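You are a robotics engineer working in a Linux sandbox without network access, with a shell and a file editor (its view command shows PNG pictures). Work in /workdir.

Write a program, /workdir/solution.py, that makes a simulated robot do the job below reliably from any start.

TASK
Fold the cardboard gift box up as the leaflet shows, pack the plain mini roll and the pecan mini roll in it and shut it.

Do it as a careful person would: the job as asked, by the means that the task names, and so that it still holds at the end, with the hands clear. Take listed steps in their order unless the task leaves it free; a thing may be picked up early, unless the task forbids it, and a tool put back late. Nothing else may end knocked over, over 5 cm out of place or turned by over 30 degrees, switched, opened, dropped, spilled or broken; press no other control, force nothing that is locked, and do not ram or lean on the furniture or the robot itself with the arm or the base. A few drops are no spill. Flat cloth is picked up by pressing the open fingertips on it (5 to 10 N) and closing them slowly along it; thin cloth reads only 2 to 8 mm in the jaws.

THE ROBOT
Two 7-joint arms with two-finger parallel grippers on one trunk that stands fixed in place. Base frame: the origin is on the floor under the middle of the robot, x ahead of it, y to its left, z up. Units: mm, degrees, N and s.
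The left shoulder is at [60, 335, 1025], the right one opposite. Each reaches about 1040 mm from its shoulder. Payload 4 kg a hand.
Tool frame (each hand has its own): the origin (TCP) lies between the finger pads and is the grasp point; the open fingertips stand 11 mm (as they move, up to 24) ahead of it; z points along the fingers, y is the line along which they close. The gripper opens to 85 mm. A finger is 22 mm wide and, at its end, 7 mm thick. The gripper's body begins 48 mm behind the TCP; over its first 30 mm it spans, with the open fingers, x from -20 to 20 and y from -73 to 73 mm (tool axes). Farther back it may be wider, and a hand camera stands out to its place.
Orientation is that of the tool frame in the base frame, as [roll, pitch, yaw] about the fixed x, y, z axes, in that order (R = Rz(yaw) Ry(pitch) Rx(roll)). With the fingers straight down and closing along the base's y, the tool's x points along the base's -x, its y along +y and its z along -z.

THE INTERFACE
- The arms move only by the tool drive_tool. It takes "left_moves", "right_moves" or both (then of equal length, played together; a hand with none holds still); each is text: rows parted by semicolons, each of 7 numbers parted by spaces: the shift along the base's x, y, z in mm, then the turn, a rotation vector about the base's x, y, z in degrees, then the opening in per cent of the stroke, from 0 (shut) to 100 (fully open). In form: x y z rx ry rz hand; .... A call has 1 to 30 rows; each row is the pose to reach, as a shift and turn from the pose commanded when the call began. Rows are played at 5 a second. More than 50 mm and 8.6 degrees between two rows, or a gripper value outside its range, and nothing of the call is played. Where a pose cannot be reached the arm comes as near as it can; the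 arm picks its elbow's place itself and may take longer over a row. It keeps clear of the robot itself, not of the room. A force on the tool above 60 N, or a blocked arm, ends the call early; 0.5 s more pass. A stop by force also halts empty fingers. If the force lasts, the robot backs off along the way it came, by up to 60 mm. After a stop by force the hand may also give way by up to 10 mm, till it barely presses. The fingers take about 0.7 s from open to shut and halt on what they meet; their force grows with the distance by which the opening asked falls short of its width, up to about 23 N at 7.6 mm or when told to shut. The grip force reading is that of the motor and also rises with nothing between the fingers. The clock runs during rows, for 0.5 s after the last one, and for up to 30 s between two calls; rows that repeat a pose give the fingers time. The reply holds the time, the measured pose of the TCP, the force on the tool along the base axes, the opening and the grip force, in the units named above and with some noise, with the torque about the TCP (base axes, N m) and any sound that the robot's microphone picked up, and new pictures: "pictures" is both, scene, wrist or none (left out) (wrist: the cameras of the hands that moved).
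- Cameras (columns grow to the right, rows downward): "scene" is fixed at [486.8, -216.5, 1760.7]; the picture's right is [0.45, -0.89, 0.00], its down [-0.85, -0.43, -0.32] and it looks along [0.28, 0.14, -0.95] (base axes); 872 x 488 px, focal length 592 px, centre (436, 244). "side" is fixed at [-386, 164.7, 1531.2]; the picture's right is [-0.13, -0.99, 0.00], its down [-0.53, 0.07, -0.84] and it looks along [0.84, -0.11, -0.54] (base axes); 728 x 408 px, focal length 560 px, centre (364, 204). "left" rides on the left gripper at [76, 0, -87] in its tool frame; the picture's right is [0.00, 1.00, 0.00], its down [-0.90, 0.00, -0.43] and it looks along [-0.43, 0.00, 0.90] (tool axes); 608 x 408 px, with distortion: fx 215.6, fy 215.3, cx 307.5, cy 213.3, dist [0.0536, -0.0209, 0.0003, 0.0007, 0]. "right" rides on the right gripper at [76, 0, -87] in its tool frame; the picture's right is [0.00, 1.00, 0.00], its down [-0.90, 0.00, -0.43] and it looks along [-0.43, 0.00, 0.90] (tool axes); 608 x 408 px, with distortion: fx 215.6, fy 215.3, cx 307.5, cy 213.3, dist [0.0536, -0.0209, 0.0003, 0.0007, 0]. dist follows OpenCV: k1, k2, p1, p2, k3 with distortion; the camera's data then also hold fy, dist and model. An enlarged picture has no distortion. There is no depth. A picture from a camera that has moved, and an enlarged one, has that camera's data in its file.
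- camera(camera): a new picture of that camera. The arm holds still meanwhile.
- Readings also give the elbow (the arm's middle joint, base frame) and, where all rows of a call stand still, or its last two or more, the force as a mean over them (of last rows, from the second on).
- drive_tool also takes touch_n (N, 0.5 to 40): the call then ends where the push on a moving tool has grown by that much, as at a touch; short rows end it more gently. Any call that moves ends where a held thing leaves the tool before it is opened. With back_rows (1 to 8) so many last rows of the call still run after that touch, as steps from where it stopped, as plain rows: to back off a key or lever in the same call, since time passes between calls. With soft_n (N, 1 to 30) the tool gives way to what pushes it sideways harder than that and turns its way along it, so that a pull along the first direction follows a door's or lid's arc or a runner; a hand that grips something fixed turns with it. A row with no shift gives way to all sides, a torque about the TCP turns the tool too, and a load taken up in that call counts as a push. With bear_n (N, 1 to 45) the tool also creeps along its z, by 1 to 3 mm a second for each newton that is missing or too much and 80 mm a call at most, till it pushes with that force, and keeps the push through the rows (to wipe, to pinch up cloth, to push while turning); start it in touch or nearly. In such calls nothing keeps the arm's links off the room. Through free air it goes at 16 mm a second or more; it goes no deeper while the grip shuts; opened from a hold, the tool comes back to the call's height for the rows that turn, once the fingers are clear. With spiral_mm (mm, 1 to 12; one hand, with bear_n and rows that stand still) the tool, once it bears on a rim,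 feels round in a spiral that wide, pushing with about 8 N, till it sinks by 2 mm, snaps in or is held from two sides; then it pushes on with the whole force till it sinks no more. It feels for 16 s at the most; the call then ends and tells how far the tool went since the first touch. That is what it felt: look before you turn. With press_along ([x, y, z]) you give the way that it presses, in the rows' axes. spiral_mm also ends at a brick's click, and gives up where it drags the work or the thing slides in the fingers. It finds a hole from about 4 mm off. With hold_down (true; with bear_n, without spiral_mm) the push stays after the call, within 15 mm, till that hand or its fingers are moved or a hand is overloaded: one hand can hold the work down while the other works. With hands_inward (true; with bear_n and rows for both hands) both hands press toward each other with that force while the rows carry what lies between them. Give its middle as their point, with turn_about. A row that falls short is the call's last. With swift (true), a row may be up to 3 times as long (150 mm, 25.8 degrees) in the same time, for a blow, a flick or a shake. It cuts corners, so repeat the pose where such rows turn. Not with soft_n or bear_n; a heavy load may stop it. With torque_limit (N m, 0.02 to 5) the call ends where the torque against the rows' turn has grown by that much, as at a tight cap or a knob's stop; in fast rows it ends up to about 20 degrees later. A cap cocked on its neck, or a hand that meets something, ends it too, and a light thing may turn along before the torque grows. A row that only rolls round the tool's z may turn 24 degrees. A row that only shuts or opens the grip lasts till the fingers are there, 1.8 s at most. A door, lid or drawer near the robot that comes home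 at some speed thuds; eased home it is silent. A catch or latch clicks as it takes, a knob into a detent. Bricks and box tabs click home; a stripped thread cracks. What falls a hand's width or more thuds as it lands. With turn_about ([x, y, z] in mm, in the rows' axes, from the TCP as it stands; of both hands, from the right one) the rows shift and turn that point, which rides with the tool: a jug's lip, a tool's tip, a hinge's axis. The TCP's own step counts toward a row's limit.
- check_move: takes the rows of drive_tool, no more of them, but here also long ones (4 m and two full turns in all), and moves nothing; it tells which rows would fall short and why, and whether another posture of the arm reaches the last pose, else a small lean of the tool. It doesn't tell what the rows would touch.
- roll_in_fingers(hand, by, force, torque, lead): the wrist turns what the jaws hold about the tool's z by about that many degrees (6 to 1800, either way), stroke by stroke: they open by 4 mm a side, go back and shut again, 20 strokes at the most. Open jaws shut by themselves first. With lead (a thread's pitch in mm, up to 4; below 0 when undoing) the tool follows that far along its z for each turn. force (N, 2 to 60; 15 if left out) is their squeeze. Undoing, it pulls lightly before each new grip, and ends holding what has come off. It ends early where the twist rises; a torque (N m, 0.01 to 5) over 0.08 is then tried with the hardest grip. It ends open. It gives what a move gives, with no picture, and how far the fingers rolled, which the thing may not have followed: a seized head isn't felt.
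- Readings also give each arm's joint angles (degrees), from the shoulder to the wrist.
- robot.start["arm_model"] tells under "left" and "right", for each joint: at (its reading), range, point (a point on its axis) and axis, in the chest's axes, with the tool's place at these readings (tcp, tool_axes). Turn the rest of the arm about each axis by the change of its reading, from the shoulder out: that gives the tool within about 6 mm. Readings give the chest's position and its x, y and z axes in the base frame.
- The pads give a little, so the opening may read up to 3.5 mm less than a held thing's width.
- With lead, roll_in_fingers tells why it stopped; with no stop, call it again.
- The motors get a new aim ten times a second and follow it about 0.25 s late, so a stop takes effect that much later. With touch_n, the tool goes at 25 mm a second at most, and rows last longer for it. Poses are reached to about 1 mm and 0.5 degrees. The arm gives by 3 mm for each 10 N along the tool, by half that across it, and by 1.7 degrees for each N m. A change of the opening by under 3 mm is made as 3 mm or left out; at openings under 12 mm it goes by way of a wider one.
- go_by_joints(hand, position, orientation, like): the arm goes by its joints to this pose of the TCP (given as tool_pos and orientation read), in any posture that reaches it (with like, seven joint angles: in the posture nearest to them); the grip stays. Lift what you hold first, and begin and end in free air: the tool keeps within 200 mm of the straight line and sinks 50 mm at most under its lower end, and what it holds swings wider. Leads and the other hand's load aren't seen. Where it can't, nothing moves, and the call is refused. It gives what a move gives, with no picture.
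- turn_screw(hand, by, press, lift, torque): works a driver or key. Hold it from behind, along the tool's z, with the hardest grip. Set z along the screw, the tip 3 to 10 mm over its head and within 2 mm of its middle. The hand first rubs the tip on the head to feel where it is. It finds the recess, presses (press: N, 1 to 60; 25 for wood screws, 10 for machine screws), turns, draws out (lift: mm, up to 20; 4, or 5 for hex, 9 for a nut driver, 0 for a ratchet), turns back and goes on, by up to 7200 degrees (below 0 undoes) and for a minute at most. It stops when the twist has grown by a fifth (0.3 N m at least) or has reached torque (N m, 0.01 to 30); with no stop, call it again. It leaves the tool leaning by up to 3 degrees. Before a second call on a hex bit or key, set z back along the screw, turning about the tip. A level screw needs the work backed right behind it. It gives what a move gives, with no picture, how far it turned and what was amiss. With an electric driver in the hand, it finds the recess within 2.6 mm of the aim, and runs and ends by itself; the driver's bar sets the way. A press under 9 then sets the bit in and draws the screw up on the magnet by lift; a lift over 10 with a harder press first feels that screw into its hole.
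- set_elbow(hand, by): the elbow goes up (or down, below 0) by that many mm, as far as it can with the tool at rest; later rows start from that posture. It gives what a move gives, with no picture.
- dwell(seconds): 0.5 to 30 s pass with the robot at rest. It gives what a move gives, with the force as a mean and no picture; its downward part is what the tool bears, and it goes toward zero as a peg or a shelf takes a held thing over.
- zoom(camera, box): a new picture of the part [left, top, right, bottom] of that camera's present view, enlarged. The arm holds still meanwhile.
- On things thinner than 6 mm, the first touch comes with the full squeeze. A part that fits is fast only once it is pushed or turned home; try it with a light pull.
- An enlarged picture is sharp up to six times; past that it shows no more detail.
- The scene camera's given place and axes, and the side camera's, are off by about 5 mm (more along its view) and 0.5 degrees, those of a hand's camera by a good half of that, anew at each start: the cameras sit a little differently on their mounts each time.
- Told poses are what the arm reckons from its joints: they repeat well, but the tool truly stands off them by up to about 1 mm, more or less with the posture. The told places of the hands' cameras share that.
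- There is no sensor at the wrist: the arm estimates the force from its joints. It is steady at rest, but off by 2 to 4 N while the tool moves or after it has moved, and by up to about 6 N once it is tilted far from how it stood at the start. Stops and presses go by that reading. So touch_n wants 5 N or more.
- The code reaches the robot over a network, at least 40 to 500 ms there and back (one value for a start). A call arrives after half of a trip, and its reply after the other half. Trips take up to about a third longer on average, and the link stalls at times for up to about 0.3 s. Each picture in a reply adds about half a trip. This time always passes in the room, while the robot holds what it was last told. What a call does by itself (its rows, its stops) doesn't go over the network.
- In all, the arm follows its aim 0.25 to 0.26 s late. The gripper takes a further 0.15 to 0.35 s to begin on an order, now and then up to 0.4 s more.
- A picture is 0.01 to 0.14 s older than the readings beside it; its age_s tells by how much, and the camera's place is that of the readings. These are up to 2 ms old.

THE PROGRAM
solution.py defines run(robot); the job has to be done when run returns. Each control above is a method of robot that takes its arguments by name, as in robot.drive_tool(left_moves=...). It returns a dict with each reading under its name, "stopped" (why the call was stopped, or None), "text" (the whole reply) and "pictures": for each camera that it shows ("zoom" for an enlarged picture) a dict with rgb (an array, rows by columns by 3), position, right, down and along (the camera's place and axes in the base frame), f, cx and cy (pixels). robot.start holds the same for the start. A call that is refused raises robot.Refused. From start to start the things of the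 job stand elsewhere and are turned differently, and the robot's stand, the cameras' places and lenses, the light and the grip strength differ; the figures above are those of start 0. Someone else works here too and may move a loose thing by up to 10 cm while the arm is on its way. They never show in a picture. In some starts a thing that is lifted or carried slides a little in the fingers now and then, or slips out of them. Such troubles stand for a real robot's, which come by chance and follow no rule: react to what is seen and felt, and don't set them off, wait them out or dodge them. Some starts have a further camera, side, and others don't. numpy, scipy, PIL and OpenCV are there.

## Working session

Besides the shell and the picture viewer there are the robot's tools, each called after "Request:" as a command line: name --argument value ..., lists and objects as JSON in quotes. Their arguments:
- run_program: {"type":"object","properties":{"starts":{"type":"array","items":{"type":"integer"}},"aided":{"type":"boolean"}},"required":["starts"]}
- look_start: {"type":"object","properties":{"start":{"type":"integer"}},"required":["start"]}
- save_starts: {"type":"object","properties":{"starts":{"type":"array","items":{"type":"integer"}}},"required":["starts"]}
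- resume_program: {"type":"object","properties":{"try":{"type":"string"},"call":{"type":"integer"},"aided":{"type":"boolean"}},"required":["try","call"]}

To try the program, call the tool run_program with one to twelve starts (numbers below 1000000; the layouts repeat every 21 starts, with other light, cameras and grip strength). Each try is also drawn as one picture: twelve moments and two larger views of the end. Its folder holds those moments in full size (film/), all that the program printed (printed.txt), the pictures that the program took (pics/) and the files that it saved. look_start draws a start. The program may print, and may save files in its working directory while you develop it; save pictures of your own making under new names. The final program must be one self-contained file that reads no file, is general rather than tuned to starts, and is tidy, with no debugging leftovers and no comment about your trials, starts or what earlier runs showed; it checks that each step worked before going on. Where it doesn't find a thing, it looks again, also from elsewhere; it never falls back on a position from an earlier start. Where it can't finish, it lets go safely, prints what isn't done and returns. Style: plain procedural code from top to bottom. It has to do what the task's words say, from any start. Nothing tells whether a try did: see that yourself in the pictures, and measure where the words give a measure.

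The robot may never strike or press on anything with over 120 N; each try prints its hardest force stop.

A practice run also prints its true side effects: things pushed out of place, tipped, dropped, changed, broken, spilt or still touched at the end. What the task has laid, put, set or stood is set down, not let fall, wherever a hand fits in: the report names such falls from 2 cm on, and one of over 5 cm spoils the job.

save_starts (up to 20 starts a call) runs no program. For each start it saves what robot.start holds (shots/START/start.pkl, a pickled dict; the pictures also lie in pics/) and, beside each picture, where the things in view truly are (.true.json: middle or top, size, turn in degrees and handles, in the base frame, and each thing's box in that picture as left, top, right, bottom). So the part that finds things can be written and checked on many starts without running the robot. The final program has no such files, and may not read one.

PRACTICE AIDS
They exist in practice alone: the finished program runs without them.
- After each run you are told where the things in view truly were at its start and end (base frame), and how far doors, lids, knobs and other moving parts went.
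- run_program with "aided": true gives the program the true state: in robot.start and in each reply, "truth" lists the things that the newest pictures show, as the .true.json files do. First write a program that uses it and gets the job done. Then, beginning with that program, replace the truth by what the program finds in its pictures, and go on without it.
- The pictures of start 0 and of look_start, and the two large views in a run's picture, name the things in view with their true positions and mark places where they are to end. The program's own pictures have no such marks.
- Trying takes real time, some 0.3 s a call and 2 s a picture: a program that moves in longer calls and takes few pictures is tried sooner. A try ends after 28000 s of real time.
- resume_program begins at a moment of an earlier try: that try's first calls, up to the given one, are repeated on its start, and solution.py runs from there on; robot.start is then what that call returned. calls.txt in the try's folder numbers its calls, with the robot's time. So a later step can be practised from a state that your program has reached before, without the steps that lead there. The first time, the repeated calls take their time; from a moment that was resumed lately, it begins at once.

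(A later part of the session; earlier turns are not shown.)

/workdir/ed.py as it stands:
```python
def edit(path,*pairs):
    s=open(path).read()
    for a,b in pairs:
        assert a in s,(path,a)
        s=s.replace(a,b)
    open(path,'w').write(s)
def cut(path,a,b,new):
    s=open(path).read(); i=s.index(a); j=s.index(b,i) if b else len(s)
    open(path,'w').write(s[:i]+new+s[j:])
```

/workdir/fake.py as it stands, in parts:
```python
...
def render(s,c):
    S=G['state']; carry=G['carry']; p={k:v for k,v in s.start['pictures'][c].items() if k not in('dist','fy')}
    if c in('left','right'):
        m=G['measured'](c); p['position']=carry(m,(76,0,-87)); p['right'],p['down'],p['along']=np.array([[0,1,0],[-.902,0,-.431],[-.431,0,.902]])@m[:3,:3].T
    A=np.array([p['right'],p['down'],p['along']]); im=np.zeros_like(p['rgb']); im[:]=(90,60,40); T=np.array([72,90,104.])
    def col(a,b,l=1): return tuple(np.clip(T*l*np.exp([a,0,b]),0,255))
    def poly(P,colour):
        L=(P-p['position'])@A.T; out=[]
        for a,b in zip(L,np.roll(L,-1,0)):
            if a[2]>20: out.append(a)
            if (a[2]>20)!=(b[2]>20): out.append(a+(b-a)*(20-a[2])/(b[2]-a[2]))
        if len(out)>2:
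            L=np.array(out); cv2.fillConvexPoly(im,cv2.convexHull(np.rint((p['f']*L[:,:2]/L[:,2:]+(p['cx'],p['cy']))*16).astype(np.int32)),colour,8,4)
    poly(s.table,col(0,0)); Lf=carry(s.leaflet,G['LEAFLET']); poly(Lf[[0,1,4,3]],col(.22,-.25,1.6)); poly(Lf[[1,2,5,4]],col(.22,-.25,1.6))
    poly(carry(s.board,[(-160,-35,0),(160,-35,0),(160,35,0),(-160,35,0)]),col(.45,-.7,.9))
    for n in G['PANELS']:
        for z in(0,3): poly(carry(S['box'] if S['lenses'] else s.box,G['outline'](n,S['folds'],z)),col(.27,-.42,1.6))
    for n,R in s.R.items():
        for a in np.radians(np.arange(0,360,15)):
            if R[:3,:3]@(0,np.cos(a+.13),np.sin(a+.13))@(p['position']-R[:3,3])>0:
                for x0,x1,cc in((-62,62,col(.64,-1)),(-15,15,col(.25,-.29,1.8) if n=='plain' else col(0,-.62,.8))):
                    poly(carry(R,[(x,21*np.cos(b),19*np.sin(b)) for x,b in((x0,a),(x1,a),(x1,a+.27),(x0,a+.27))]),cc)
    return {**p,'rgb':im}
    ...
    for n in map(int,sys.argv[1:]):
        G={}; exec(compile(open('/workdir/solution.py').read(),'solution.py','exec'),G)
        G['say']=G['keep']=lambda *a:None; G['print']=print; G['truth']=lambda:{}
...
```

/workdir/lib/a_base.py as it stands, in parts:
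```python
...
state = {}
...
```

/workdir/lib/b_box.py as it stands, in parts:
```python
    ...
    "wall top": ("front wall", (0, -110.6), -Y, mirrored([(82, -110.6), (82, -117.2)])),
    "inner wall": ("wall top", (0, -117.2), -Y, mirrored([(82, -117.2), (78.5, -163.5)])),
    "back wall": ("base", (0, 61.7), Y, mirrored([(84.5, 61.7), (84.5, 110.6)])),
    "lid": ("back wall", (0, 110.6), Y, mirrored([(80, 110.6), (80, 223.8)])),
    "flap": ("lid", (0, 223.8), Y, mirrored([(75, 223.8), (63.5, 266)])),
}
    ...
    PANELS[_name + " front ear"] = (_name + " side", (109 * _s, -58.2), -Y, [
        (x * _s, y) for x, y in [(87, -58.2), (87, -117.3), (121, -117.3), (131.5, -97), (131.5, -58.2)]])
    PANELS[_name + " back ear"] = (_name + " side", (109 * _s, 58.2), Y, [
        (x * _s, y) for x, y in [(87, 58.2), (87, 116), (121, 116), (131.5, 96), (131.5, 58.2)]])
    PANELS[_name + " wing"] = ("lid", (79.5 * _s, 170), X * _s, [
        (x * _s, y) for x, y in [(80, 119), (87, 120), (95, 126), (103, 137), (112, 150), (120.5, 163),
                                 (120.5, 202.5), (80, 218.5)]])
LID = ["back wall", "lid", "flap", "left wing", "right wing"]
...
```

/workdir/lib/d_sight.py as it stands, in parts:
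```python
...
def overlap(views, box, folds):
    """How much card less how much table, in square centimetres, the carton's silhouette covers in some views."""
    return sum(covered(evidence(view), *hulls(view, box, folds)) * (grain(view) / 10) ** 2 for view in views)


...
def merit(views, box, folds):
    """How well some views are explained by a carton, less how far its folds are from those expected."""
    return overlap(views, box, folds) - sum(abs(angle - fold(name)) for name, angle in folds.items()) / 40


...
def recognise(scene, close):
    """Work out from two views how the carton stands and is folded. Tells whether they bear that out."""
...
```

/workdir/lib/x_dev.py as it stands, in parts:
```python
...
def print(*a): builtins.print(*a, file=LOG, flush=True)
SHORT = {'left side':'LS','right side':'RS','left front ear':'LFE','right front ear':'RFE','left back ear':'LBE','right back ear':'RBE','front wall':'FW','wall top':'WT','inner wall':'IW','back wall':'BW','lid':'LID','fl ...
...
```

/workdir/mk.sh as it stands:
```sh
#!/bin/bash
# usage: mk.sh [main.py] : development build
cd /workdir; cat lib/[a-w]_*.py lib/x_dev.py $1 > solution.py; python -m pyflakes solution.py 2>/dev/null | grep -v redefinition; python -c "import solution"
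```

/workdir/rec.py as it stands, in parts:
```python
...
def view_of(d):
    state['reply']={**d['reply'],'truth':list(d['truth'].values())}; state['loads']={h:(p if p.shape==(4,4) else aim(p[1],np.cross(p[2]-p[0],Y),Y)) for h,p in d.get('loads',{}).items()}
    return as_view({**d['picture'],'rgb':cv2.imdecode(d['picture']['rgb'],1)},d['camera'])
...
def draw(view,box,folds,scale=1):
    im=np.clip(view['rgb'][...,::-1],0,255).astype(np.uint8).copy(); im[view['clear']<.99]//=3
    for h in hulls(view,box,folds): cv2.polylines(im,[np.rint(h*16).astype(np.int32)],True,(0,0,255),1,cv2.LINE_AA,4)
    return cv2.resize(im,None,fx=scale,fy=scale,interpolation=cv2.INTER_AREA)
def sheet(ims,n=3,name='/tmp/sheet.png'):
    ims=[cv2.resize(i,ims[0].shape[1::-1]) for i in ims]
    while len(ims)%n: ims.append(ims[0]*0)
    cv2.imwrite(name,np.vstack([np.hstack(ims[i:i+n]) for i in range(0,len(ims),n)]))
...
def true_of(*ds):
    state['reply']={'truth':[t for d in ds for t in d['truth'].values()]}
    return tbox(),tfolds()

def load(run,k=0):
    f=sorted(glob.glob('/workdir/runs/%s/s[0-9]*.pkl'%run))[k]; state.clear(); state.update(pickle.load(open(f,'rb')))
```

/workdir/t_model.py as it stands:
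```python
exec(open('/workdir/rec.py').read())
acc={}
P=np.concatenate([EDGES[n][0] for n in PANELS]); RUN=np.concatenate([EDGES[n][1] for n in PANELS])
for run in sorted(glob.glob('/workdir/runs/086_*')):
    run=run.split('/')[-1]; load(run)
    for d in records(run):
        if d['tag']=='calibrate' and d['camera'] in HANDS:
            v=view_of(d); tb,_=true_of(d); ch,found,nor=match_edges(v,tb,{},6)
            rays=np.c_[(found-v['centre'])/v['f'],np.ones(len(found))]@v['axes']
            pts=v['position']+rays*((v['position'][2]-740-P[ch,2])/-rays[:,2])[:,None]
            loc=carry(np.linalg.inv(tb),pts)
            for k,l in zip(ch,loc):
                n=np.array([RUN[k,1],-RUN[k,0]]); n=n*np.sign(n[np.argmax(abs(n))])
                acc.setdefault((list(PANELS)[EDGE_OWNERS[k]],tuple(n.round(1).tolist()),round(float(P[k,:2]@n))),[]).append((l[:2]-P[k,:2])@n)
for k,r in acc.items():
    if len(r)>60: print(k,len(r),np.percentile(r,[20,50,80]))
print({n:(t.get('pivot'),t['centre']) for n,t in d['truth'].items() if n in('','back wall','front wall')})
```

```bash
cd /workdir; python - <<'E'
from ed import *
edit('lib/b_box.py',('(78.5, -163.5)','(78.5, -164.7)'),('(63.5, 266)','(63.5, 264.8)'),
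('(87, -117.3), (121, -117.3), (131.5, -97)','(87, -118.4), (121, -118.4), (131.5, -98)'),('(87, 116), (121, 116), (131.5, 96)','(87, 115.2), (121, 115.2), (131.5, 95.5)'),
('''(80, 119), (87, 120), (95, 126), (103, 137), (112, 150), (120.5, 163),
                                 (120.5, 202.5), (80, 218.5)''','''(80, 118), (88, 119), (97.5, 124), (106, 135), (120.7, 159), (120.7, 201.5), (80, 217.5)'''))
E
python t_model.py | grep wing | cut -c1-80 | head -12; ./mk.sh;  (OMP_NUM_THREADS=1 python fake.py 3 > /tmp/f3.txt 2>&1 &  OMP_NUM_THREADS=1 python fake.py 6 > /tmp/f6.txt 2>&1; wait); for n in 3 6; do grep -v "glance\|^PLAN\|^SEEN\|^   " /tmp/f$n.txt | cut -c1-150 | tail -12; done
```

```text
('left wing', (0.8, 0.6), -1) 91 [-0.4  0.4  1.1]
('left wing', (0.9, 0.5), -20) 192 [-0.6  0.3  1.2]
('left wing', (-0.4, 0.9), 232) 92 [-0.3  0.3  0.6]
('right wing', (0.8, -0.6), 1) 101 [-1.   0.3  1.3]
('right wing', (0.9, -0.5), 20) 207 [-1.   0.3  1.6]
('right wing', (1.0, 0.0), 121) 209 [-1.1  0.3  1.3]
('right wing', (0.4, 0.9), 232) 174 [-0.8 -0.3  0.4]
('left wing', (1.0, 0.0), -121) 101 [-1.1 -0.5  0.3]
== shut the lid
== pack the plain roll
Could not shut the lid: there is no place where the hands can do this.
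== pack the plain roll
  find plain [576. 276. 135.] 767.0 None
Could not pack the plain roll: the plain roll is out of reach.
== pack the plain roll
  find plain [576. 276. 135.] 767.0 None
Could not pack the plain roll: the plain roll is out of reach.
== pack the plain roll
Giving up: the hands cannot pack the plain roll. Not done: pack the plain roll; pack the pecan roll; shut the lid.
start 3 calls 612 sim 1264 cpu 422.9
DIRECT right 8.876760740995522e-05 (0, 0, 0)
== pack the plain roll
  check plain None
== pack the pecan roll
  find pecan [908. -32.  85.] 767.0 None
NEARER right [907.5 -32. ] 85.0 -> 1.2433716475417893 [ 727.5 -122. ] 125.00000000000001 (np.float64(-32.5), -15, 0)
  check pecan None
  find pecan [ 726. -122.  125.] 759.0 None
DIRECT right 0.01571656785712453 (0, 0, 0)
  check pecan None
== shut the lid
start 6 calls 564 sim 1137 cpu 91.5
```

```bash
cd /workdir; python - <<'E'
from ed import *
edit('fake.py',("    for n,R in s.R.items():\n","    for n,p_ in S['packed'].items(): s.R[n]=S['box']@p_\n    for n,R in s.R.items():\n"),
("open('/workdir/solution.py')","open(os.environ.get('SOL','/workdir/solution.py'))"))
E
cat > all.sh <<'E'
#!/bin/bash
# dry run of solution.py on layouts; compact summary
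cd /workdir; L=${@:-$(seq 0 20)}; cp solution.py /tmp/sol_all.py
echo $L | tr ' ' '\n' | SOL=/tmp/sol_all.py OMP_NUM_THREADS=1 OPENBLAS_NUM_THREADS=1 xargs -P2 -I{} sh -c 'nice python fake.py {} > /tmp/f{}.txt 2>&1'
./sum.sh $L
E
cat > sum.sh <<'E'
#!/bin/bash
for n in ${@:-$(seq 0 20)}; do echo "$n slides $(grep -c 'slide$' /tmp/f$n.txt) worst $(grep ^PLAN /tmp/f$n.txt | grep -v slide | cut -d' ' -f2 | sort -n | tail -1) $(tail -1 /tmp/f$n.txt | cut -d' ' -f3- | cut -c1-100) $(grep -E 'Could|Giving' /tmp/f$n.txt | cut -c1-100 | uniq | head -3 | tr '\n' ' ')"; done
E
chmod +x sum.sh; (nohup ./all.sh > /tmp/all.txt 2>&1 &)
```

```text
(no output)
```

Request:
run_program --starts '[22,27,30,35]' --aided true

```text
start 22: the program ran to its end; ended at 1155 s after 627 calls; force stops 0; side effects: none; picture: runs/087_start22/film.png
truly, at the start (base frame, mm): cardboard gift box middle [534.0, -49.0, 741.0], turned 59.0 degrees; plain mini roll middle [730.0, -224.0, 767.0], turned -64.0 degrees; cardboard gift box inside top [533.0, -48.0, 743.0], turned 59.0 degrees; pecan mini roll middle [800.0, -367.0, 767.0], turned -64.0 degrees; cardboard gift box left front ear middle [554.0, -187.0, 741.0], turned to -0.0 degrees (shut 90.0, open 0.0); cardboard gift box right lid wing middle [438.0, 122.0, 741.0], turned to 0.0 degrees (shut 90.0, open 0.0); cardboard gift box left side middle [478.0, -142.0, 741.0], turned to 0.0 degrees (shut 90.0, open 0.0); cardboard gift box right back ear middle [516.0, 88.0, 741.0], turned to 0.0 degrees (shut 90.0, open 0.0); cardboard gift box lid middle [390.0, 37.0, 741.0], turned to -0.0 degrees (shut 90.0, open 0.0); cardboard gift box back wall middle [460.0, -5.0, 741.0], turned to -0.0 degrees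 (shut 90.0, open 0.0); cardboard gift box lid flap middle [324.0, 76.0, 741.0], turned to 0.0 degrees (shut 90.0, open 0.0); cardboard gift box left back ear middle [405.0, -98.0, 741.0], turned to 0.0 degrees (shut 90.0, open 0.0); cardboard gift box right side middle [590.0, 45.0, 741.0], turned to 0.0 degrees (shut 90.0, open 0.0); leaflet middle [689.0, 239.0, 873.0], turned -62.0 degrees; cardboard gift box left lid wing middle [338.0, -45.0, 741.0], turned to 0.0 degrees (shut 90.0, open 0.0); cardboard gift box front wall middle [608.0, -93.0, 741.0], turned to -0.0 degrees (shut 90.0, open 0.0)
truly, at the end (base frame, mm): cardboard gift box middle [424.0, 38.0, 741.0], turned -2.0 degrees; plain mini roll middle [730.0, -224.0, 767.0], turned -64.0 degrees; cardboard gift box inside top [424.0, 40.0, 743.0], turned -2.0 degrees; pecan mini roll middle [800.0, -367.0, 767.0], turned -64.0 degrees; cardboard gift box lid flap middle [430.0, 228.0, 858.0], turned to 57.4 degrees (shut 90.0, open 0.0); cardboard gift box left lid wing middle [347.0, 179.0, 820.0], turned to 85.9 degrees (shut 90.0, open 0.0); cardboard gift box lid middle [428.0, 184.0, 804.0], turned to -0.2 degrees (shut 90.0, open 0.0); cardboard gift box right lid wing middle [507.0, 174.0, 820.0], turned to 90.4 degrees (shut 90.0, open 0.0); cardboard gift box left back ear middle [369.0, 99.0, 766.0], turned to 87.0 degrees (shut 90.0, open 0.0); cardboard gift box back wall middle [426.0, 119.0, 756.0], turned to 36.6 degrees (shut 90.0, open 0.0); cardboard gift box right back ear middle [482.0, 96.0, 766.0], turned to 87.0 degrees (shut 90.0, open 0.0)
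truly, parts that move: cardboard gift box left front ear turns from 90 (shut) to 0 (open) degrees: -0 at the start, -35.9 to 149.8 on the way, 89.6 at the end; cardboard gift box right lid wing turns from 90 (shut) to 0 (open) degrees: 0 at the start, 0 to 155.7 on the way, 90.4 at the end; cardboard gift box left side turns from 90 (shut) to 0 (open) degrees: 0 at the start, 0 to 148.7 on the way, 89.8 at the end; cardboard gift box right back ear turns from 90 (shut) to 0 (open) degrees: 0 at the start, -27.9 to 150.3 on the way, 87 at the end; cardboard gift box lid turns from 90 (shut) to 0 (open) degrees: -0 at the start, -1 to 10.5 on the way, -0.2 at the end; cardboard gift box back wall turns from 90 (shut) to 0 (open) degrees: -0 at the start, -1.4 to 88.2 on the way, 36.6 at the end; cardboard gift box lid flap turns from 90 (shut) to 0 (open) degrees: 0 at the start, -1.3 to 101.2 on the way, 57.4 at the end; cardboard gift box left back ear turns from 90 (shut) to 0 (open) degrees: 0 at the start, -35.9 to 150.3 on the way, 87 at the end
solution.py:540: RuntimeWarning: overflow encountered in multiply
  return CELL * cv2.distanceTransform((mask == 0).astype(np.uint8), cv2.DIST_L2, 5)

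start 27: the program ran to its end; ended at 1251 s after 664 calls; force stops 0; side effects: none; picture: runs/087_start27/film.png
truly, at the start (base frame, mm): cardboard gift box middle [546.0, -10.0, 741.0], turned -107.0 degrees; plain mini roll middle [893.0, -191.0, 767.0], turned 85.0 degrees; cardboard gift box inside top [547.0, -10.0, 743.0], turned -107.0 degrees; pecan mini roll middle [907.0, -32.0, 767.0], turned 85.0 degrees; cardboard gift box right side middle [514.0, -114.0, 741.0], turned to 0.0 degrees (shut 90.0, open 0.0); cardboard gift box right back ear middle [596.0, -139.0, 741.0], turned to 0.0 degrees (shut 90.0, open 0.0); cardboard gift box right front ear middle [430.0, -88.0, 741.0], turned to -0.0 degrees (shut 90.0, open 0.0); cardboard gift box left front ear middle [494.0, 120.0, 741.0], turned to -0.0 degrees (shut 90.0, open 0.0); cardboard gift box left side middle [578.0, 94.0, 741.0], turned to 0.0 degrees (shut 90.0, open 0.0); cardboard gift box right lid wing middle [680.0, -153.0, 741.0], turned to 0.0 degrees (shut 90.0, open 0.0); leaflet middle [747.0, 342.0, 873.0], turned -29.0 degrees; cardboard gift box wall top middle [437.0, 24.0, 741.0], turned to -0.0 degrees (shut 90.0, open 0.0); cardboard gift box inner wall middle [410.0, 32.0, 741.0], turned to -0.0 degrees (shut 90.0, open 0.0); cardboard gift box front wall middle [463.0, 16.0, 741.0], turned to -0.0 degrees (shut 90.0, open 0.0); cardboard gift box back wall middle [628.0, -35.0, 741.0], turned to -0.0 degrees (shut 90.0, open 0.0); cardboard gift box left back ear middle [660.0, 69.0, 741.0], turned to 0.0 degrees (shut 90.0, open 0.0)
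truly, at the end (base frame, mm): cardboard gift box middle [367.0, 121.0, 741.0], turned -62.0 degrees; plain mini roll middle [816.0, -189.0, 760.0], turned 86.0 degrees; cardboard gift box inside top [368.0, 122.0, 743.0], turned -62.0 degrees; pecan mini roll middle [907.0, -32.0, 767.0], turned 85.0 degrees; cardboard gift box left lid wing middle [449.0, 254.0, 823.0], turned to 96.2 degrees (shut 90.0, open 0.0); cardboard gift box lid flap middle [530.0, 209.0, 863.0], turned to 58.4 degrees (shut 90.0, open 0.0); cardboard gift box left side middle [327.0, 195.0, 766.0], turned to 89.8 degrees (shut 90.0, open 0.0); cardboard gift box left back ear middle [392.0, 199.0, 766.0], turned to 87.1 degrees (shut 90.0, open 0.0); cardboard gift box lid middle [493.0, 190.0, 807.0], turned to 0.3 degrees (shut 90.0, open 0.0); cardboard gift box back wall middle [438.0, 160.0, 757.0], turned to 38.5 degrees (shut 90.0, open 0.0); cardboard gift box wall top middle [315.0, 93.0, 790.0], turned to 92.1 degrees (shut 90.0, open 0.0); cardboard gift box right lid wing middle [523.0, 115.0, 823.0], turned to 89.7 degrees (shut 90.0, open 0.0); cardboard gift box inner wall middle [318.0, 95.0, 766.0], turned to 87.1 degrees (shut 90.0, open 0.0); cardboard gift box front wall middle [312.0, 92.0, 766.0], turned to 89.4 degrees (shut 90.0, open 0.0); cardboard gift box right back ear middle [446.0, 100.0, 766.0], turned to 87.0 degrees (shut 90.0, open 0.0)
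truly, parts that move: cardboard gift box right side turns from 90 (shut) to 0 (open) degrees: 0 at the start, 0 to 146.8 on the way, 89.6 at the end; cardboard gift box right back ear turns from 90 (shut) to 0 (open) degrees: 0 at the start, -27.9 to 150.4 on the way, 87 at the end; cardboard gift box right front ear turns from 90 (shut) to 0 (open) degrees: -0 at the start, -27.9 to 149.9 on the way, 89.6 at the end; cardboard gift box left front ear turns from 90 (shut) to 0 (open) degrees: -0 at the start, -27.9 to 150.5 on the way, 89.6 at the end; cardboard gift box left side turns from 90 (shut) to 0 (open) degrees: 0 at the start, 0 to 146.6 on the way, 89.8 at the end; cardboard gift box right lid wing turns from 90 (shut) to 0 (open) degrees: 0 at the start, 0 to 163.8 on the way, 89.7 at the end; cardboard gift box wall top turns from 90 (shut) to 0 (open) degrees: -0 at the start, -0.5 to 93.8 on the way, 92.1 at the end; cardboard gift box inner wall turns from 90 (shut) to 0 (open) degrees: -0 at the start, -0 to 127.3 on the way, 87.1 at the end

start 30: the program ran to its end; ended at 1679 s after 896 calls; force stops 0; side effects: gx plain broken; picture: runs/087_start30/film.png
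truly, at the start (base frame, mm): cardboard gift box middle [453.0, -201.0, 741.0], turned -28.0 degrees; plain mini roll middle [692.0, -737.0, 767.0], turned 148.0 degrees; cardboard gift box inside top [453.0, -199.0, 743.0], turned -28.0 degrees; pecan mini roll middle [557.0, -652.0, 767.0], turned 148.0 degrees; cardboard gift box back wall middle [493.0, -124.0, 741.0], turned to -0.0 degrees (shut 90.0, open 0.0); cardboard gift box lid middle [531.0, -53.0, 741.0], turned to -0.0 degrees (shut 90.0, open 0.0); cardboard gift box right lid wing middle [618.0, -95.0, 741.0], turned to 0.0 degrees (shut 90.0, open 0.0); cardboard gift box right back ear middle [588.0, -175.0, 741.0], turned to 0.0 degrees (shut 90.0, open 0.0); cardboard gift box lid flap middle [566.0, 15.0, 741.0], turned to 0.0 degrees (shut 90.0, open 0.0); cardboard gift box left lid wing middle [446.0, -5.0, 741.0], turned to 0.0 degrees (shut 90.0, open 0.0); cardboard gift box left back ear middle [397.0, -74.0, 741.0], turned to 0.0 degrees (shut 90.0, open 0.0); cardboard gift box right side middle [549.0, -251.0, 741.0], turned to 0.0 degrees (shut 90.0, open 0.0); cardboard gift box left side middle [356.0, -150.0, 741.0], turned to 0.0 degrees (shut 90.0, open 0.0); cardboard gift box front wall middle [412.0, -277.0, 741.0], turned to -0.0 degrees (shut 90.0, open 0.0); cardboard gift box right front ear middle [508.0, -328.0, 741.0], turned to -0.0 degrees (shut 90.0, open 0.0); cardboard gift box wall top middle [399.0, -302.0, 741.0], turned to -0.0 degrees (shut 90.0, open 0.0)
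truly, at the end (base frame, mm): cardboard gift box middle [605.0, 24.0, 741.0], turned 167.0 degrees; plain mini roll middle [599.0, -12.0, 762.0], turned -13.0 degrees; cardboard gift box inside top [605.0, 22.0, 743.0], turned 167.0 degrees; pecan mini roll middle [610.0, 43.0, 762.0], turned 166.0 degrees; cardboard gift box lid flap middle [578.0, -96.0, 899.0], turned to 58.9 degrees (shut 90.0, open 0.0); cardboard gift box right lid wing middle [501.0, -55.0, 839.0], turned to 77.0 degrees (shut 90.0, open 0.0)
truly, parts that move: cardboard gift box back wall turns from 90 (shut) to 0 (open) degrees: -0 at the start, -1.1 to 90.6 on the way, 47.3 at the end; cardboard gift box lid turns from 90 (shut) to 0 (open) degrees: -0 at the start, -0.5 to 42.8 on the way, 21.5 at the end; cardboard gift box right lid wing turns from 90 (shut) to 0 (open) degrees: 0 at the start, 0 to 155.9 on the way, 77 at the end; cardboard gift box right back ear turns from 90 (shut) to 0 (open) degrees: 0 at the start, -27.9 to 150.4 on the way, 87.6 at the end; cardboard gift box lid flap turns from 90 (shut) to 0 (open) degrees: 0 at the start, -1.7 to 101.7 on the way, 58.9 at the end; cardboard gift box left lid wing turns from 90 (shut) to 0 (open) degrees: 0 at the start, 0 to 160.4 on the way, 92.9 at the end; cardboard gift box left back ear turns from 90 (shut) to 0 (open) degrees: 0 at the start, -27.9 to 149.9 on the way, 87.2 at the end; cardboard gift box right side turns from 90 (shut) to 0 (open) degrees: 0 at the start, 0 to 146.7 on the way, 89.1 at the end

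start 35: the program ran to its end; ended at 928 s after 488 calls; force stops 3, the hardest at 69 N; side effects: none; picture: runs/087_start35/film.png
truly, at the start (base frame, mm): cardboard gift box middle [439.0, -252.0, 741.0], turned 38.0 degrees; plain mini roll middle [355.0, -571.0, 767.0], turned -65.0 degrees; cardboard gift box inside top [438.0, -250.0, 743.0], turned 38.0 degrees; pecan mini roll middle [423.0, -716.0, 767.0], turned -65.0 degrees; cardboard gift box right lid wing middle [413.0, -57.0, 741.0], turned to 0.0 degrees (shut 90.0, open 0.0); cardboard gift box left front ear middle [406.0, -387.0, 741.0], turned to -0.0 degrees (shut 90.0, open 0.0); cardboard gift box lid flap middle [290.0, -58.0, 741.0], turned to 0.0 degrees (shut 90.0, open 0.0); cardboard gift box lid middle [337.0, -119.0, 741.0], turned to -0.0 degrees (shut 90.0, open 0.0); cardboard gift box right back ear middle [473.0, -117.0, 741.0], turned to 0.0 degrees (shut 90.0, open 0.0); cardboard gift box left side middle [353.0, -318.0, 741.0], turned to 0.0 degrees (shut 90.0, open 0.0); cardboard gift box inner wall middle [525.0, -364.0, 741.0], turned to -0.0 degrees (shut 90.0, open 0.0); cardboard gift box back wall middle [386.0, -183.0, 741.0], turned to -0.0 degrees (shut 90.0, open 0.0); cardboard gift box wall top middle [509.0, -342.0, 741.0], turned to -0.0 degrees (shut 90.0, open 0.0); cardboard gift box front wall middle [492.0, -320.0, 741.0], turned to -0.0 degrees (shut 90.0, open 0.0); narrow serving board middle [389.0, -644.0, 744.0], turned -155.0 degrees; cardboard gift box left lid wing middle [258.0, -176.0, 741.0], turned to 0.0 degrees (shut 90.0, open 0.0)
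truly, at the end (base frame, mm): cardboard gift box middle [430.0, -23.0, 742.0], turned 9.0 degrees; plain mini roll middle [355.0, -571.0, 767.0], turned -65.0 degrees; cardboard gift box inside top [430.0, -21.0, 743.0], turned 9.0 degrees; pecan mini roll middle [423.0, -716.0, 767.0], turned -65.0 degrees; cardboard gift box lid flap middle [394.0, 218.0, 741.0], turned to -0.0 degrees (shut 90.0, open 0.0); cardboard gift box wall top middle [445.0, -120.0, 778.0], turned to 47.4 degrees (shut 90.0, open 0.0); narrow serving board middle [389.0, -644.0, 744.0], turned -155.0 degrees; cardboard gift box lid middle [405.0, 143.0, 742.0], turned to -0.1 degrees (shut 90.0, open 0.0); cardboard gift box left lid wing middle [309.0, 131.0, 742.0], turned to 0.2 degrees (shut 90.0, open 0.0); cardboard gift box inner wall middle [441.0, -98.0, 791.0], turned to 66.2 degrees (shut 90.0, open 0.0); cardboard gift box left front ear middle [383.0, -90.0, 768.0], turned to 87.0 degrees (shut 90.0, open 0.0); cardboard gift box right lid wing middle [501.0, 160.0, 742.0], turned to 1.2 degrees (shut 90.0, open 0.0); cardboard gift box front wall middle [442.0, -102.0, 758.0], turned to 42.0 degrees (shut 90.0, open 0.0)
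truly, parts that move: cardboard gift box right lid wing turns from 90 (shut) to 0 (open) degrees: 0 at the start, 0 to 1.3 on the way, 1.2 at the end; cardboard gift box left front ear turns from 90 (shut) to 0 (open) degrees: -0 at the start, -35.9 to 150.7 on the way, 87 at the end; cardboard gift box lid flap turns from 90 (shut) to 0 (open) degrees: 0 at the start, 0 to 0 on the way, -0 at the end; cardboard gift box lid turns from 90 (shut) to 0 (open) degrees: -0 at the start, -0.3 to 0.6 on the way, -0.1 at the end; cardboard gift box right back ear turns from 90 (shut) to 0 (open) degrees: 0 at the start, -27.9 to 150.1 on the way, 86 at the end; cardboard gift box left side turns from 90 (shut) to 0 (open) degrees: 0 at the start, 0 to 148.7 on the way, 86.8 at the end; cardboard gift box inner wall turns from 90 (shut) to 0 (open) degrees: -0 at the start, -0.7 to 128 on the way, 66.2 at the end; cardboard gift box back wall turns from 90 (shut) to 0 (open) degrees: -0 at the start, -0.9 to 3.5 on the way, 0 at the end
```

```bash
cd /workdir; cat > lg.sh <<'E'
#!/bin/bash
# lg.sh run 'from-regex' lines 'hide'
awk "/$2/{f=1} f" /workdir/runs/$1/log.txt | grep -Ev "${4:-^XX}" | head -${3:-40} | cut -c1-200
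E
chmod +x lg.sh; for n in 22 27; do echo ---- $n; ./lg.sh 087_start$n 'pack the plain' 22 '^stroke|PLAN|^==' ; done; cat /tmp/all.txt
```

```text
---- 22
Giving up: the hands cannot fold in the flap. Not done: fold in the flap; pack the plain roll; pack the pecan roll; shut the lid.
---- 27
  find plain [ 894. -191.   85.] 767.0 [ 0.  -0.5  0.   0.   0. ]
NEARER right [ 893.5 -191. ] 85.0 -> 1.0907271618711376 [ 743.5 -191. ] 105.00000000000001 (np.float64(-25.0), -5, 0)
  check plain [ 0.  -0.5  0.   0.   0. ]
   grip 37.2 37.7 1.9666666666666668 [-2.7  0.9  2.1]
   lifted 1.7
    STOP stopped in row 6 (right hand): the held thing left the tool; the commanded pose is now the measured 
   carried 0.03333333333333333
Could not pack the plain roll: the plain roll slipped out.
SEEN #588 [366. 122. -62.] [-1.7  0.   0.4] WT 86/92 IW 94/87
Could not pack the plain roll: the plain roll is not to be found.
SEEN #613 [366. 122. -61.] [-1.   0.1  0.6] WT 86/92 IW 94/87
Could not pack the plain roll: the plain roll is not to be found.
SEEN #638 [366. 122. -61.] [-1.7 -0.2  0.4] WT 86/92 IW 94/87
Could not pack the plain roll: the plain roll is not to be found.
SEEN #663 [366. 122. -61.] [-1.6  0.1  0.4] WT 86/92 IW 94/87
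Giving up: the hands cannot pack the plain roll. Not done: pack the plain roll; pack the pecan roll; shut the lid.
0 slides 3 worst 6.4 calls 533 sim 1101 cpu 94.0 
1 slides 4 worst 10.6 calls 493 sim 1022 cpu 95.3 
2 slides 6 worst 5.1 calls 540 sim 1121 cpu 122.0 
3 slides 7 worst 5.1 calls 547 sim 1118 cpu 120.9 
4 slides 4 worst 4.7 calls 512 sim 1055 cpu 91.8 
5 slides 8 worst 4.4 calls 532 sim 1089 cpu 114.9 
6 slides 5 worst 6.7 calls 564 sim 1137 cpu 99.7 
7 slides 4 worst 2.8 calls 352 sim 753 cpu 81.8 Could not fold in the left wing: there is no place where the hands can do this. Giving up: the hands cannot fold in the left wing. Not done: fold in the left wing; fold in the righ 
8 slides 8 worst 4.6 calls 549 sim 1116 cpu 125.0 
9 slides 0 worst  calls 60 sim 143 cpu 39.0 Giving up: the flat blank is not to be found. Not done: raise the left side; raise the right side; t 
10 slides 9 worst 4.4 calls 593 sim 1205 cpu 132.3 
11 slides 8 worst 4.7 calls 557 sim 1170 cpu 121.3 
12 slides 5 worst 6.1 calls 551 sim 1118 cpu 110.1 
13 slides 9 worst 4.6 calls 610 sim 1230 cpu 123.6 
14 slides 6 worst 2.9 calls 506 sim 1048 cpu 112.8 
15 slides 7 worst 4.8 calls 537 sim 1097 cpu 114.9 
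16 slides 6 worst 4.5 calls 539 sim 1132 cpu 113.8 Could not pack the pecan roll: the pecan roll is out of reach. Giving up: the hands cannot pack the pecan roll. Not done: pack the pecan roll; shut the lid. 
17 slides 6 worst 4.8 calls 561 sim 1147 cpu 110.5 
18 slides 5 worst 6.4 calls 528 sim 1091 cpu 121.3 
19 slides 1 worst 4.0 calls 103 sim 204 cpu 35.5 Could not raise the left side: no free way for the left hand. Giving up: the hands cannot raise the left side. Not done: raise the left side; raise the right side 
20 slides 7 worst 7.4 calls 528 sim 1089 cpu 103.7 
```

```bash
cd /workdir; echo --22; grep -E "SEEN|agree|Could" runs/087_start22/log.txt | cut -c1-130 | tail -14; echo --35; ./lg.sh 087_start35 'lock the front' 42 'glance'
```

```text
--22
SEEN #382 [451.  27.  -3.] [-1.2 -1.4 -0.9] BW 20/19
SEEN #400 [623. -49.  44.] [-1.7  0.2 -0.7] RS 85/89
SEEN #438 [624. -50.  44.] [-2.7 -0.3 -0.8] WT 86/93 IW 94/86 BW 40/40 FL 8/0 LW 88/86
SEEN #457 [403.  29. -61.] [-1.   1.3 -1. ] WT 86/93 IW 94/86 FL 8/0
SEEN #490 [408.  31. -61.] [-0.3  0.4 -0.8] WT 86/93 IW 94/86 FL 8/0 RW 90/91
SEEN #516 [406.  28. -61.] [-0.3  0.6 -0.7] WT 86/95 IW 94/85 BW 32/37 LID 9/-0 FL 0/57
SEEN #531 [400.  76. -16.] [ 1.4  0.1 -0.4] WT 86/94 IW 94/85 BW 9/37 LID 51/-0 FL 0/57 RW 95/90
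Could not fold in the flap: the carton is not where it was.
SEEN #555 [402.  55. -15.] [ 0.8  0.1 -0.4] WT 86/94 IW 94/85 BW 13/35 LID 46/-1 FL 0/57 LW 94/86 RW 97/90
SEEN #571 [426.  49.  -0.] [ 1.  -0.9 -0.8] WT 86/94 IW 94/85 BW 14/34 LID 45/-1 FL 0/57 LW 94/86 RW 98/90
Could not fold in the flap: the fingers missed the back wall.
SEEN #599 [424.  43.  -1.] [ 1.1 -0.4 -0.2] WT 86/94 IW 94/85 BW 15/36 LID 46/-0 FL 0/57 LW 94/86 RW 97/90
Could not fold in the flap: the fingers missed the back wall.
SEEN #626 [425.  38.  -2.] [ 0.5  0.1 -0.3] WT 86/94 IW 94/85 BW 17/37 LID 45/-0 FL 0/57 LW 95/86 RW 98/90
--35
== lock the front wall
PLAN 5.3 [2.4 0.  0.  2.8] right [450.   0.] 0 slide
SEEN #306 [452.  -1.  -0.] [ 1.7  0.8 -0.3] LID 8/-0 RW 51/-99
== lock the front wall
PLAN 3.0 [0. 0. 0. 3.] right [452.  -1.] 0 
stroke #321 | r[-40. -66.  99.] e[-0.1  0.3  0.2] F[-1.  -1.7 -1.3] w48.4 | box[-0. -1.  1.] y0 t0 IW=56 WT=4 LFE=89 FW=86 RFE=89
stroke #322 | r[-40. -48.  71.] e[-0.2  0.8  1.7] F[-0.3 -0.4  1.7] w49.2 | box[-0. -1.  1.] y0 t0 WT=11 IW=91 FW=90 RFE=90
stroke #323 | r[-40. -50.  49.] e[ 0.3 -0.3  3.9] F[ 0.  -2.5  8.6] w28.0 | box[-0. -1.  1.] y0 t0 IW=128 WT=14
stroke #324 | r[-39. -57.  41.] e[ 0.6 -0.3  2. ] F[ 0.1 -3.1  4.1] w12.8 | box[-0. -1.  1.] y0 t0 IW=124 WT=49 RS=87
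press #338 | l[ 63. -52.  78.] e[ 0.4 -2.1 16.3] F[ 0.3  2.  24. ] w0.0 | r[-40. -58.  39.] e[0.2 0.1 0. ] F[ 0.9 -2.1 -1.4] w11.6 | box[-1. -2.  2.] y0 t0 IW=106 WT=71 LS=88 RS=88 BW=-0
    STOP stopped in row 1 (right hand): the held thing left the tool; the commanded pose is now the measured 
shut #343 | l[ 64. -48.  60.] e[ 1.   2.4 -1.7] F[ 3.   3.4 -0.9] w0.0 | r[-38. -61.  32.] e[ 2.1 -2.8 12.3] F[-3.2 -8.8 27.4] w10.8 | box[ 5. -7.  2.] y-5 t1 IW=114 WT=66
loose #345 | l[ 63. -51.  60.] e[ 0.3 -0.4 -1. ] F[ 2.2 -1.3  0.1] w0.0 | r[-39. -65.  32.] e[-0.6 -4.   0.2] F[-1.   1.1 -1.2] w12.0 | box[  3. -11.   2.] y-3 t0 WT=62
shut #349 | l[ 63. -46.  57.] e[ 0.2  4.  -4.2] F[ 1.7  5.9 -2. ] w0.0 | r[-38. -62.  32.] e[ 2.3 -3.4 12.6] F[-2.8 -9.6 28.5] w10.4 | box[ 3. -7.  2.] y-3 t1 IW=118
loose #351 | l[ 63. -50.  60.] e[ 0.1 -0.3 -1.2] F[ 2.4 -0.4  0.2] w0.0 | r[-38. -66.  32.] e[ 0.1 -4.1  0.5] F[ 0.1  0.9 -1.6] w14.0 | box[  2. -12.   2.] y-2 t0 IW=114 WT=60
shut #355 | l[ 63. -46.  58.] e[ 0.3  3.7 -3.7] F[ 1.5  5.1 -2.7] w0.0 | r[-38. -62.  31.] e[ 2.1 -3.4 11.5] F[-1.4 -9.2 25.2] w10.4 | box[ 2. -7.  2.] y-3 t1 IW=118 WT=61
loose #357 | l[ 63. -50.  60.] e[ 0.2 -0.3 -1.3] F[ 1.6 -1.2 -0.1] w0.0 | r[-38. -67.  32.] e[ 0.4 -4.6  1.2] F[-0.2  0.4  1.1] w12.8 | box[  1. -12.   2.] y-2 t0 WT=58
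shut #361 | l[ 63. -46.  58.] e[ 0.2  3.9 -3.9] F[ 1.1  5.5 -3.3] w0.0 | r[-38. -63.  31.] e[ 2.4 -4.  12.1] F[-3.9 -8.6 26.7] w10.0 | box[ 1. -7.  2.] y-3 t1 WT=61
loose #363 | l[ 63. -51.  60.] e[ 0.3 -0.4 -1. ] F[ 1.2  0.7 -1.7] w0.0 | r[-37. -67.  32.] e[ 0.6 -4.2  0.8] F[-0.6  1.6 -1.1] w12.0 | box[  1. -12.   2.] y-2 t0 WT=58
SEEN #377 [437. -59.   9.] [-1.2  1.2 -0.2] FW 45/52 WT 50/29 IW 69/71 LID 7/0 RW -0/1
== lock the front wall
PLAN 3.3 [0.  1.9 0.  1.4] right [437. -59.] 9 
stroke #395 | r[-40. -66.  99.] e[ 0.2 -0.   0.3] F[ 0.6  0.9 -0.5] w47.6 | box[ 0. -5.  1.] y0 t0 IW=71 LBE=86 LFE=87 WT=29 FW=52 LS=83 RS=81 RFE=85 RW=1
stroke #396 | r[-39. -50.  72.] e[ 0.7 -1.4  3.4] F[-2.1 -1.2  6.6] w48.4 | box[ 0. -5.  1.] y0 t0 IW=75 WT=43 FW=49 LS=86 RS=86
stroke #397 | r[-39. -57.  70.] e[ 0.9 -7.3 24.8] F[-10.6 -13.5  54.6] w32.8 | box[ 0. -4.  1.] y0 t0 LFE=89 IW=51 WT=71 FW=45 LS=90 RFE=88 RS=91
    STOP stopped in row 2 (right hand): the force on the tool passed its limit at 69 N (the readings are from
Could not lock the front wall: a move ended early: stopped in row 2 (right hand): the force on the tool passed its limit at 69 N (the readings are from after the stop); the commanded pose is now the m
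SEEN #414 [435. -48.   9.] [-0.2  0.6 -0.1] WT 48/39 LID 7/-0
== lock the front wall
PLAN 3.3 [0.  1.7 0.  1.6] right [435. -48.] 9 
stroke #432 | r[-40. -66.  99.] e[-0.3 -0.5  0. ] F[-0.6 -1.8 -1.4] w46.4 | box[ 0. -0.  1.] y0 t0 IW=71 LFE=87 WT=39 FW=43 LS=87 RS=86
stroke #433 | r[-41. -49.  71.] e[-0.7 -0.4  1.9] F[-1.2 -1.8  4.1] w46.8 | box[ 0. -0.  1.] y0 t0 IW=78 WT=44 RS=87
stroke #434 | r[-40. -57.  68.] e[-0.4 -7.4 22.2] F[ -9.6 -13.9  49.2] w32.4 | box[ 0. -0.  1.] y0 t0 IW=47 WT=78 FW=35 LS=91 RS=91
    STOP stopped in row 2 (right hand): the force on the tool passed its limit at 65 N (the readings are from
Could not lock the front wall: a move ended early: stopped in row 2 (right hand): the force on the tool passed its limit at 65 N (the readings are from after the stop); the commanded pose is now the m
SEEN #451 [433. -33.   9.] [0.1 0.6 0.1] LID 7/-0
== lock the front wall
PLAN 2.8 [0.  1.2 0.  1.5] right [433. -33.] 9 
stroke #470 | r[-40. -66.  99.] e[-0.5 -0.2 -0.1] F[-1.1 -1.2 -2.9] w47.6 | box[-0. -0.  1.] y0 t0 IW=70 WT=44 FW=42 LS=87 RS=86 RFE=87
stroke #471 | r[-40. -50.  70.] e[-0.2 -0.6  1.3] F[-2.  -1.5  2.1] w48.4 | box[-1. -1.  1.] y0 t0 IW=74 WT=47 FW=40 RS=87
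stroke #472 | r[-40. -57.  67.] e[ 0.3 -7.8 21.7] F[ -9.4 -14.7  47.7] w32.4 | box[-0. -0.  1.] y0 t0 IW=38 WT=87 FW=34 LS=91 RS=91
    STOP stopped in row 3 (right hand): the force on the tool passed its limit at 62 N (the readings are from
```

```bash
cd /workdir; cat >> rec.py <<'E'
def at(run,calls):
    """state saved last before this call"""
    f=[f for f in sorted(glob.glob('/workdir/runs/%s/s[0-9]*.pkl'%run)) if int(f[-8:-4])<calls][-1]; state.clear(); state.update(pickle.load(open(f,'rb')))
    R=[pickle.load(open(f,'rb')) for f in sorted(glob.glob('/workdir/runs/%s/v*.pkl'%run)) if calls-25<=int(f.split('/')[-1][1:5])<=calls]
    state['box']=R[-1]['box']; state['folds']=dict(R[-1]['folds']); return R
def fs(f): return ' '.join('%s %.0f'%(SHORT[n],f.get(n,0)) for n in SHORT if n in LID or 'wall' in n)
E
cat > /tmp/a.py <<'E'
exec(open('/workdir/rec.py').read())
R=at('087_start22',516); V=[view_of(d) for d in R[-2:]]; tb,tf=true_of(*R[-2:]); f0=dict(state['folds']); print(fs(f0))
print(merit(V,tb,f0),overlap(V,tb,{**f0,**tf})); recognise(*V); f=state['folds']; print(fs(f),overlap(V,state['box'],f))
sheet([draw(V[1],tb,{**f0,**tf}),draw(V[1],state['box'],f),draw(V[0],state['box'],f)[80:488,:608]],3)
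im=cv2.imread('/tmp/sheet.png'); cv2.imwrite('/tmp/sheet.png',cv2.resize(im,None,fx=.7,fy=.7,interpolation=cv2.INTER_AREA))
E
python /tmp/a.py
```

```text
FW 89 WT 86 IW 94 BW 44 LID 0 FL 59 LW 88 RW 90
1164.109793826845 1194.3470777417924
FW 89 WT 86 IW 94 BW 32 LID 9 FL 0 LW 87 RW 90 1212.8278273949131
```

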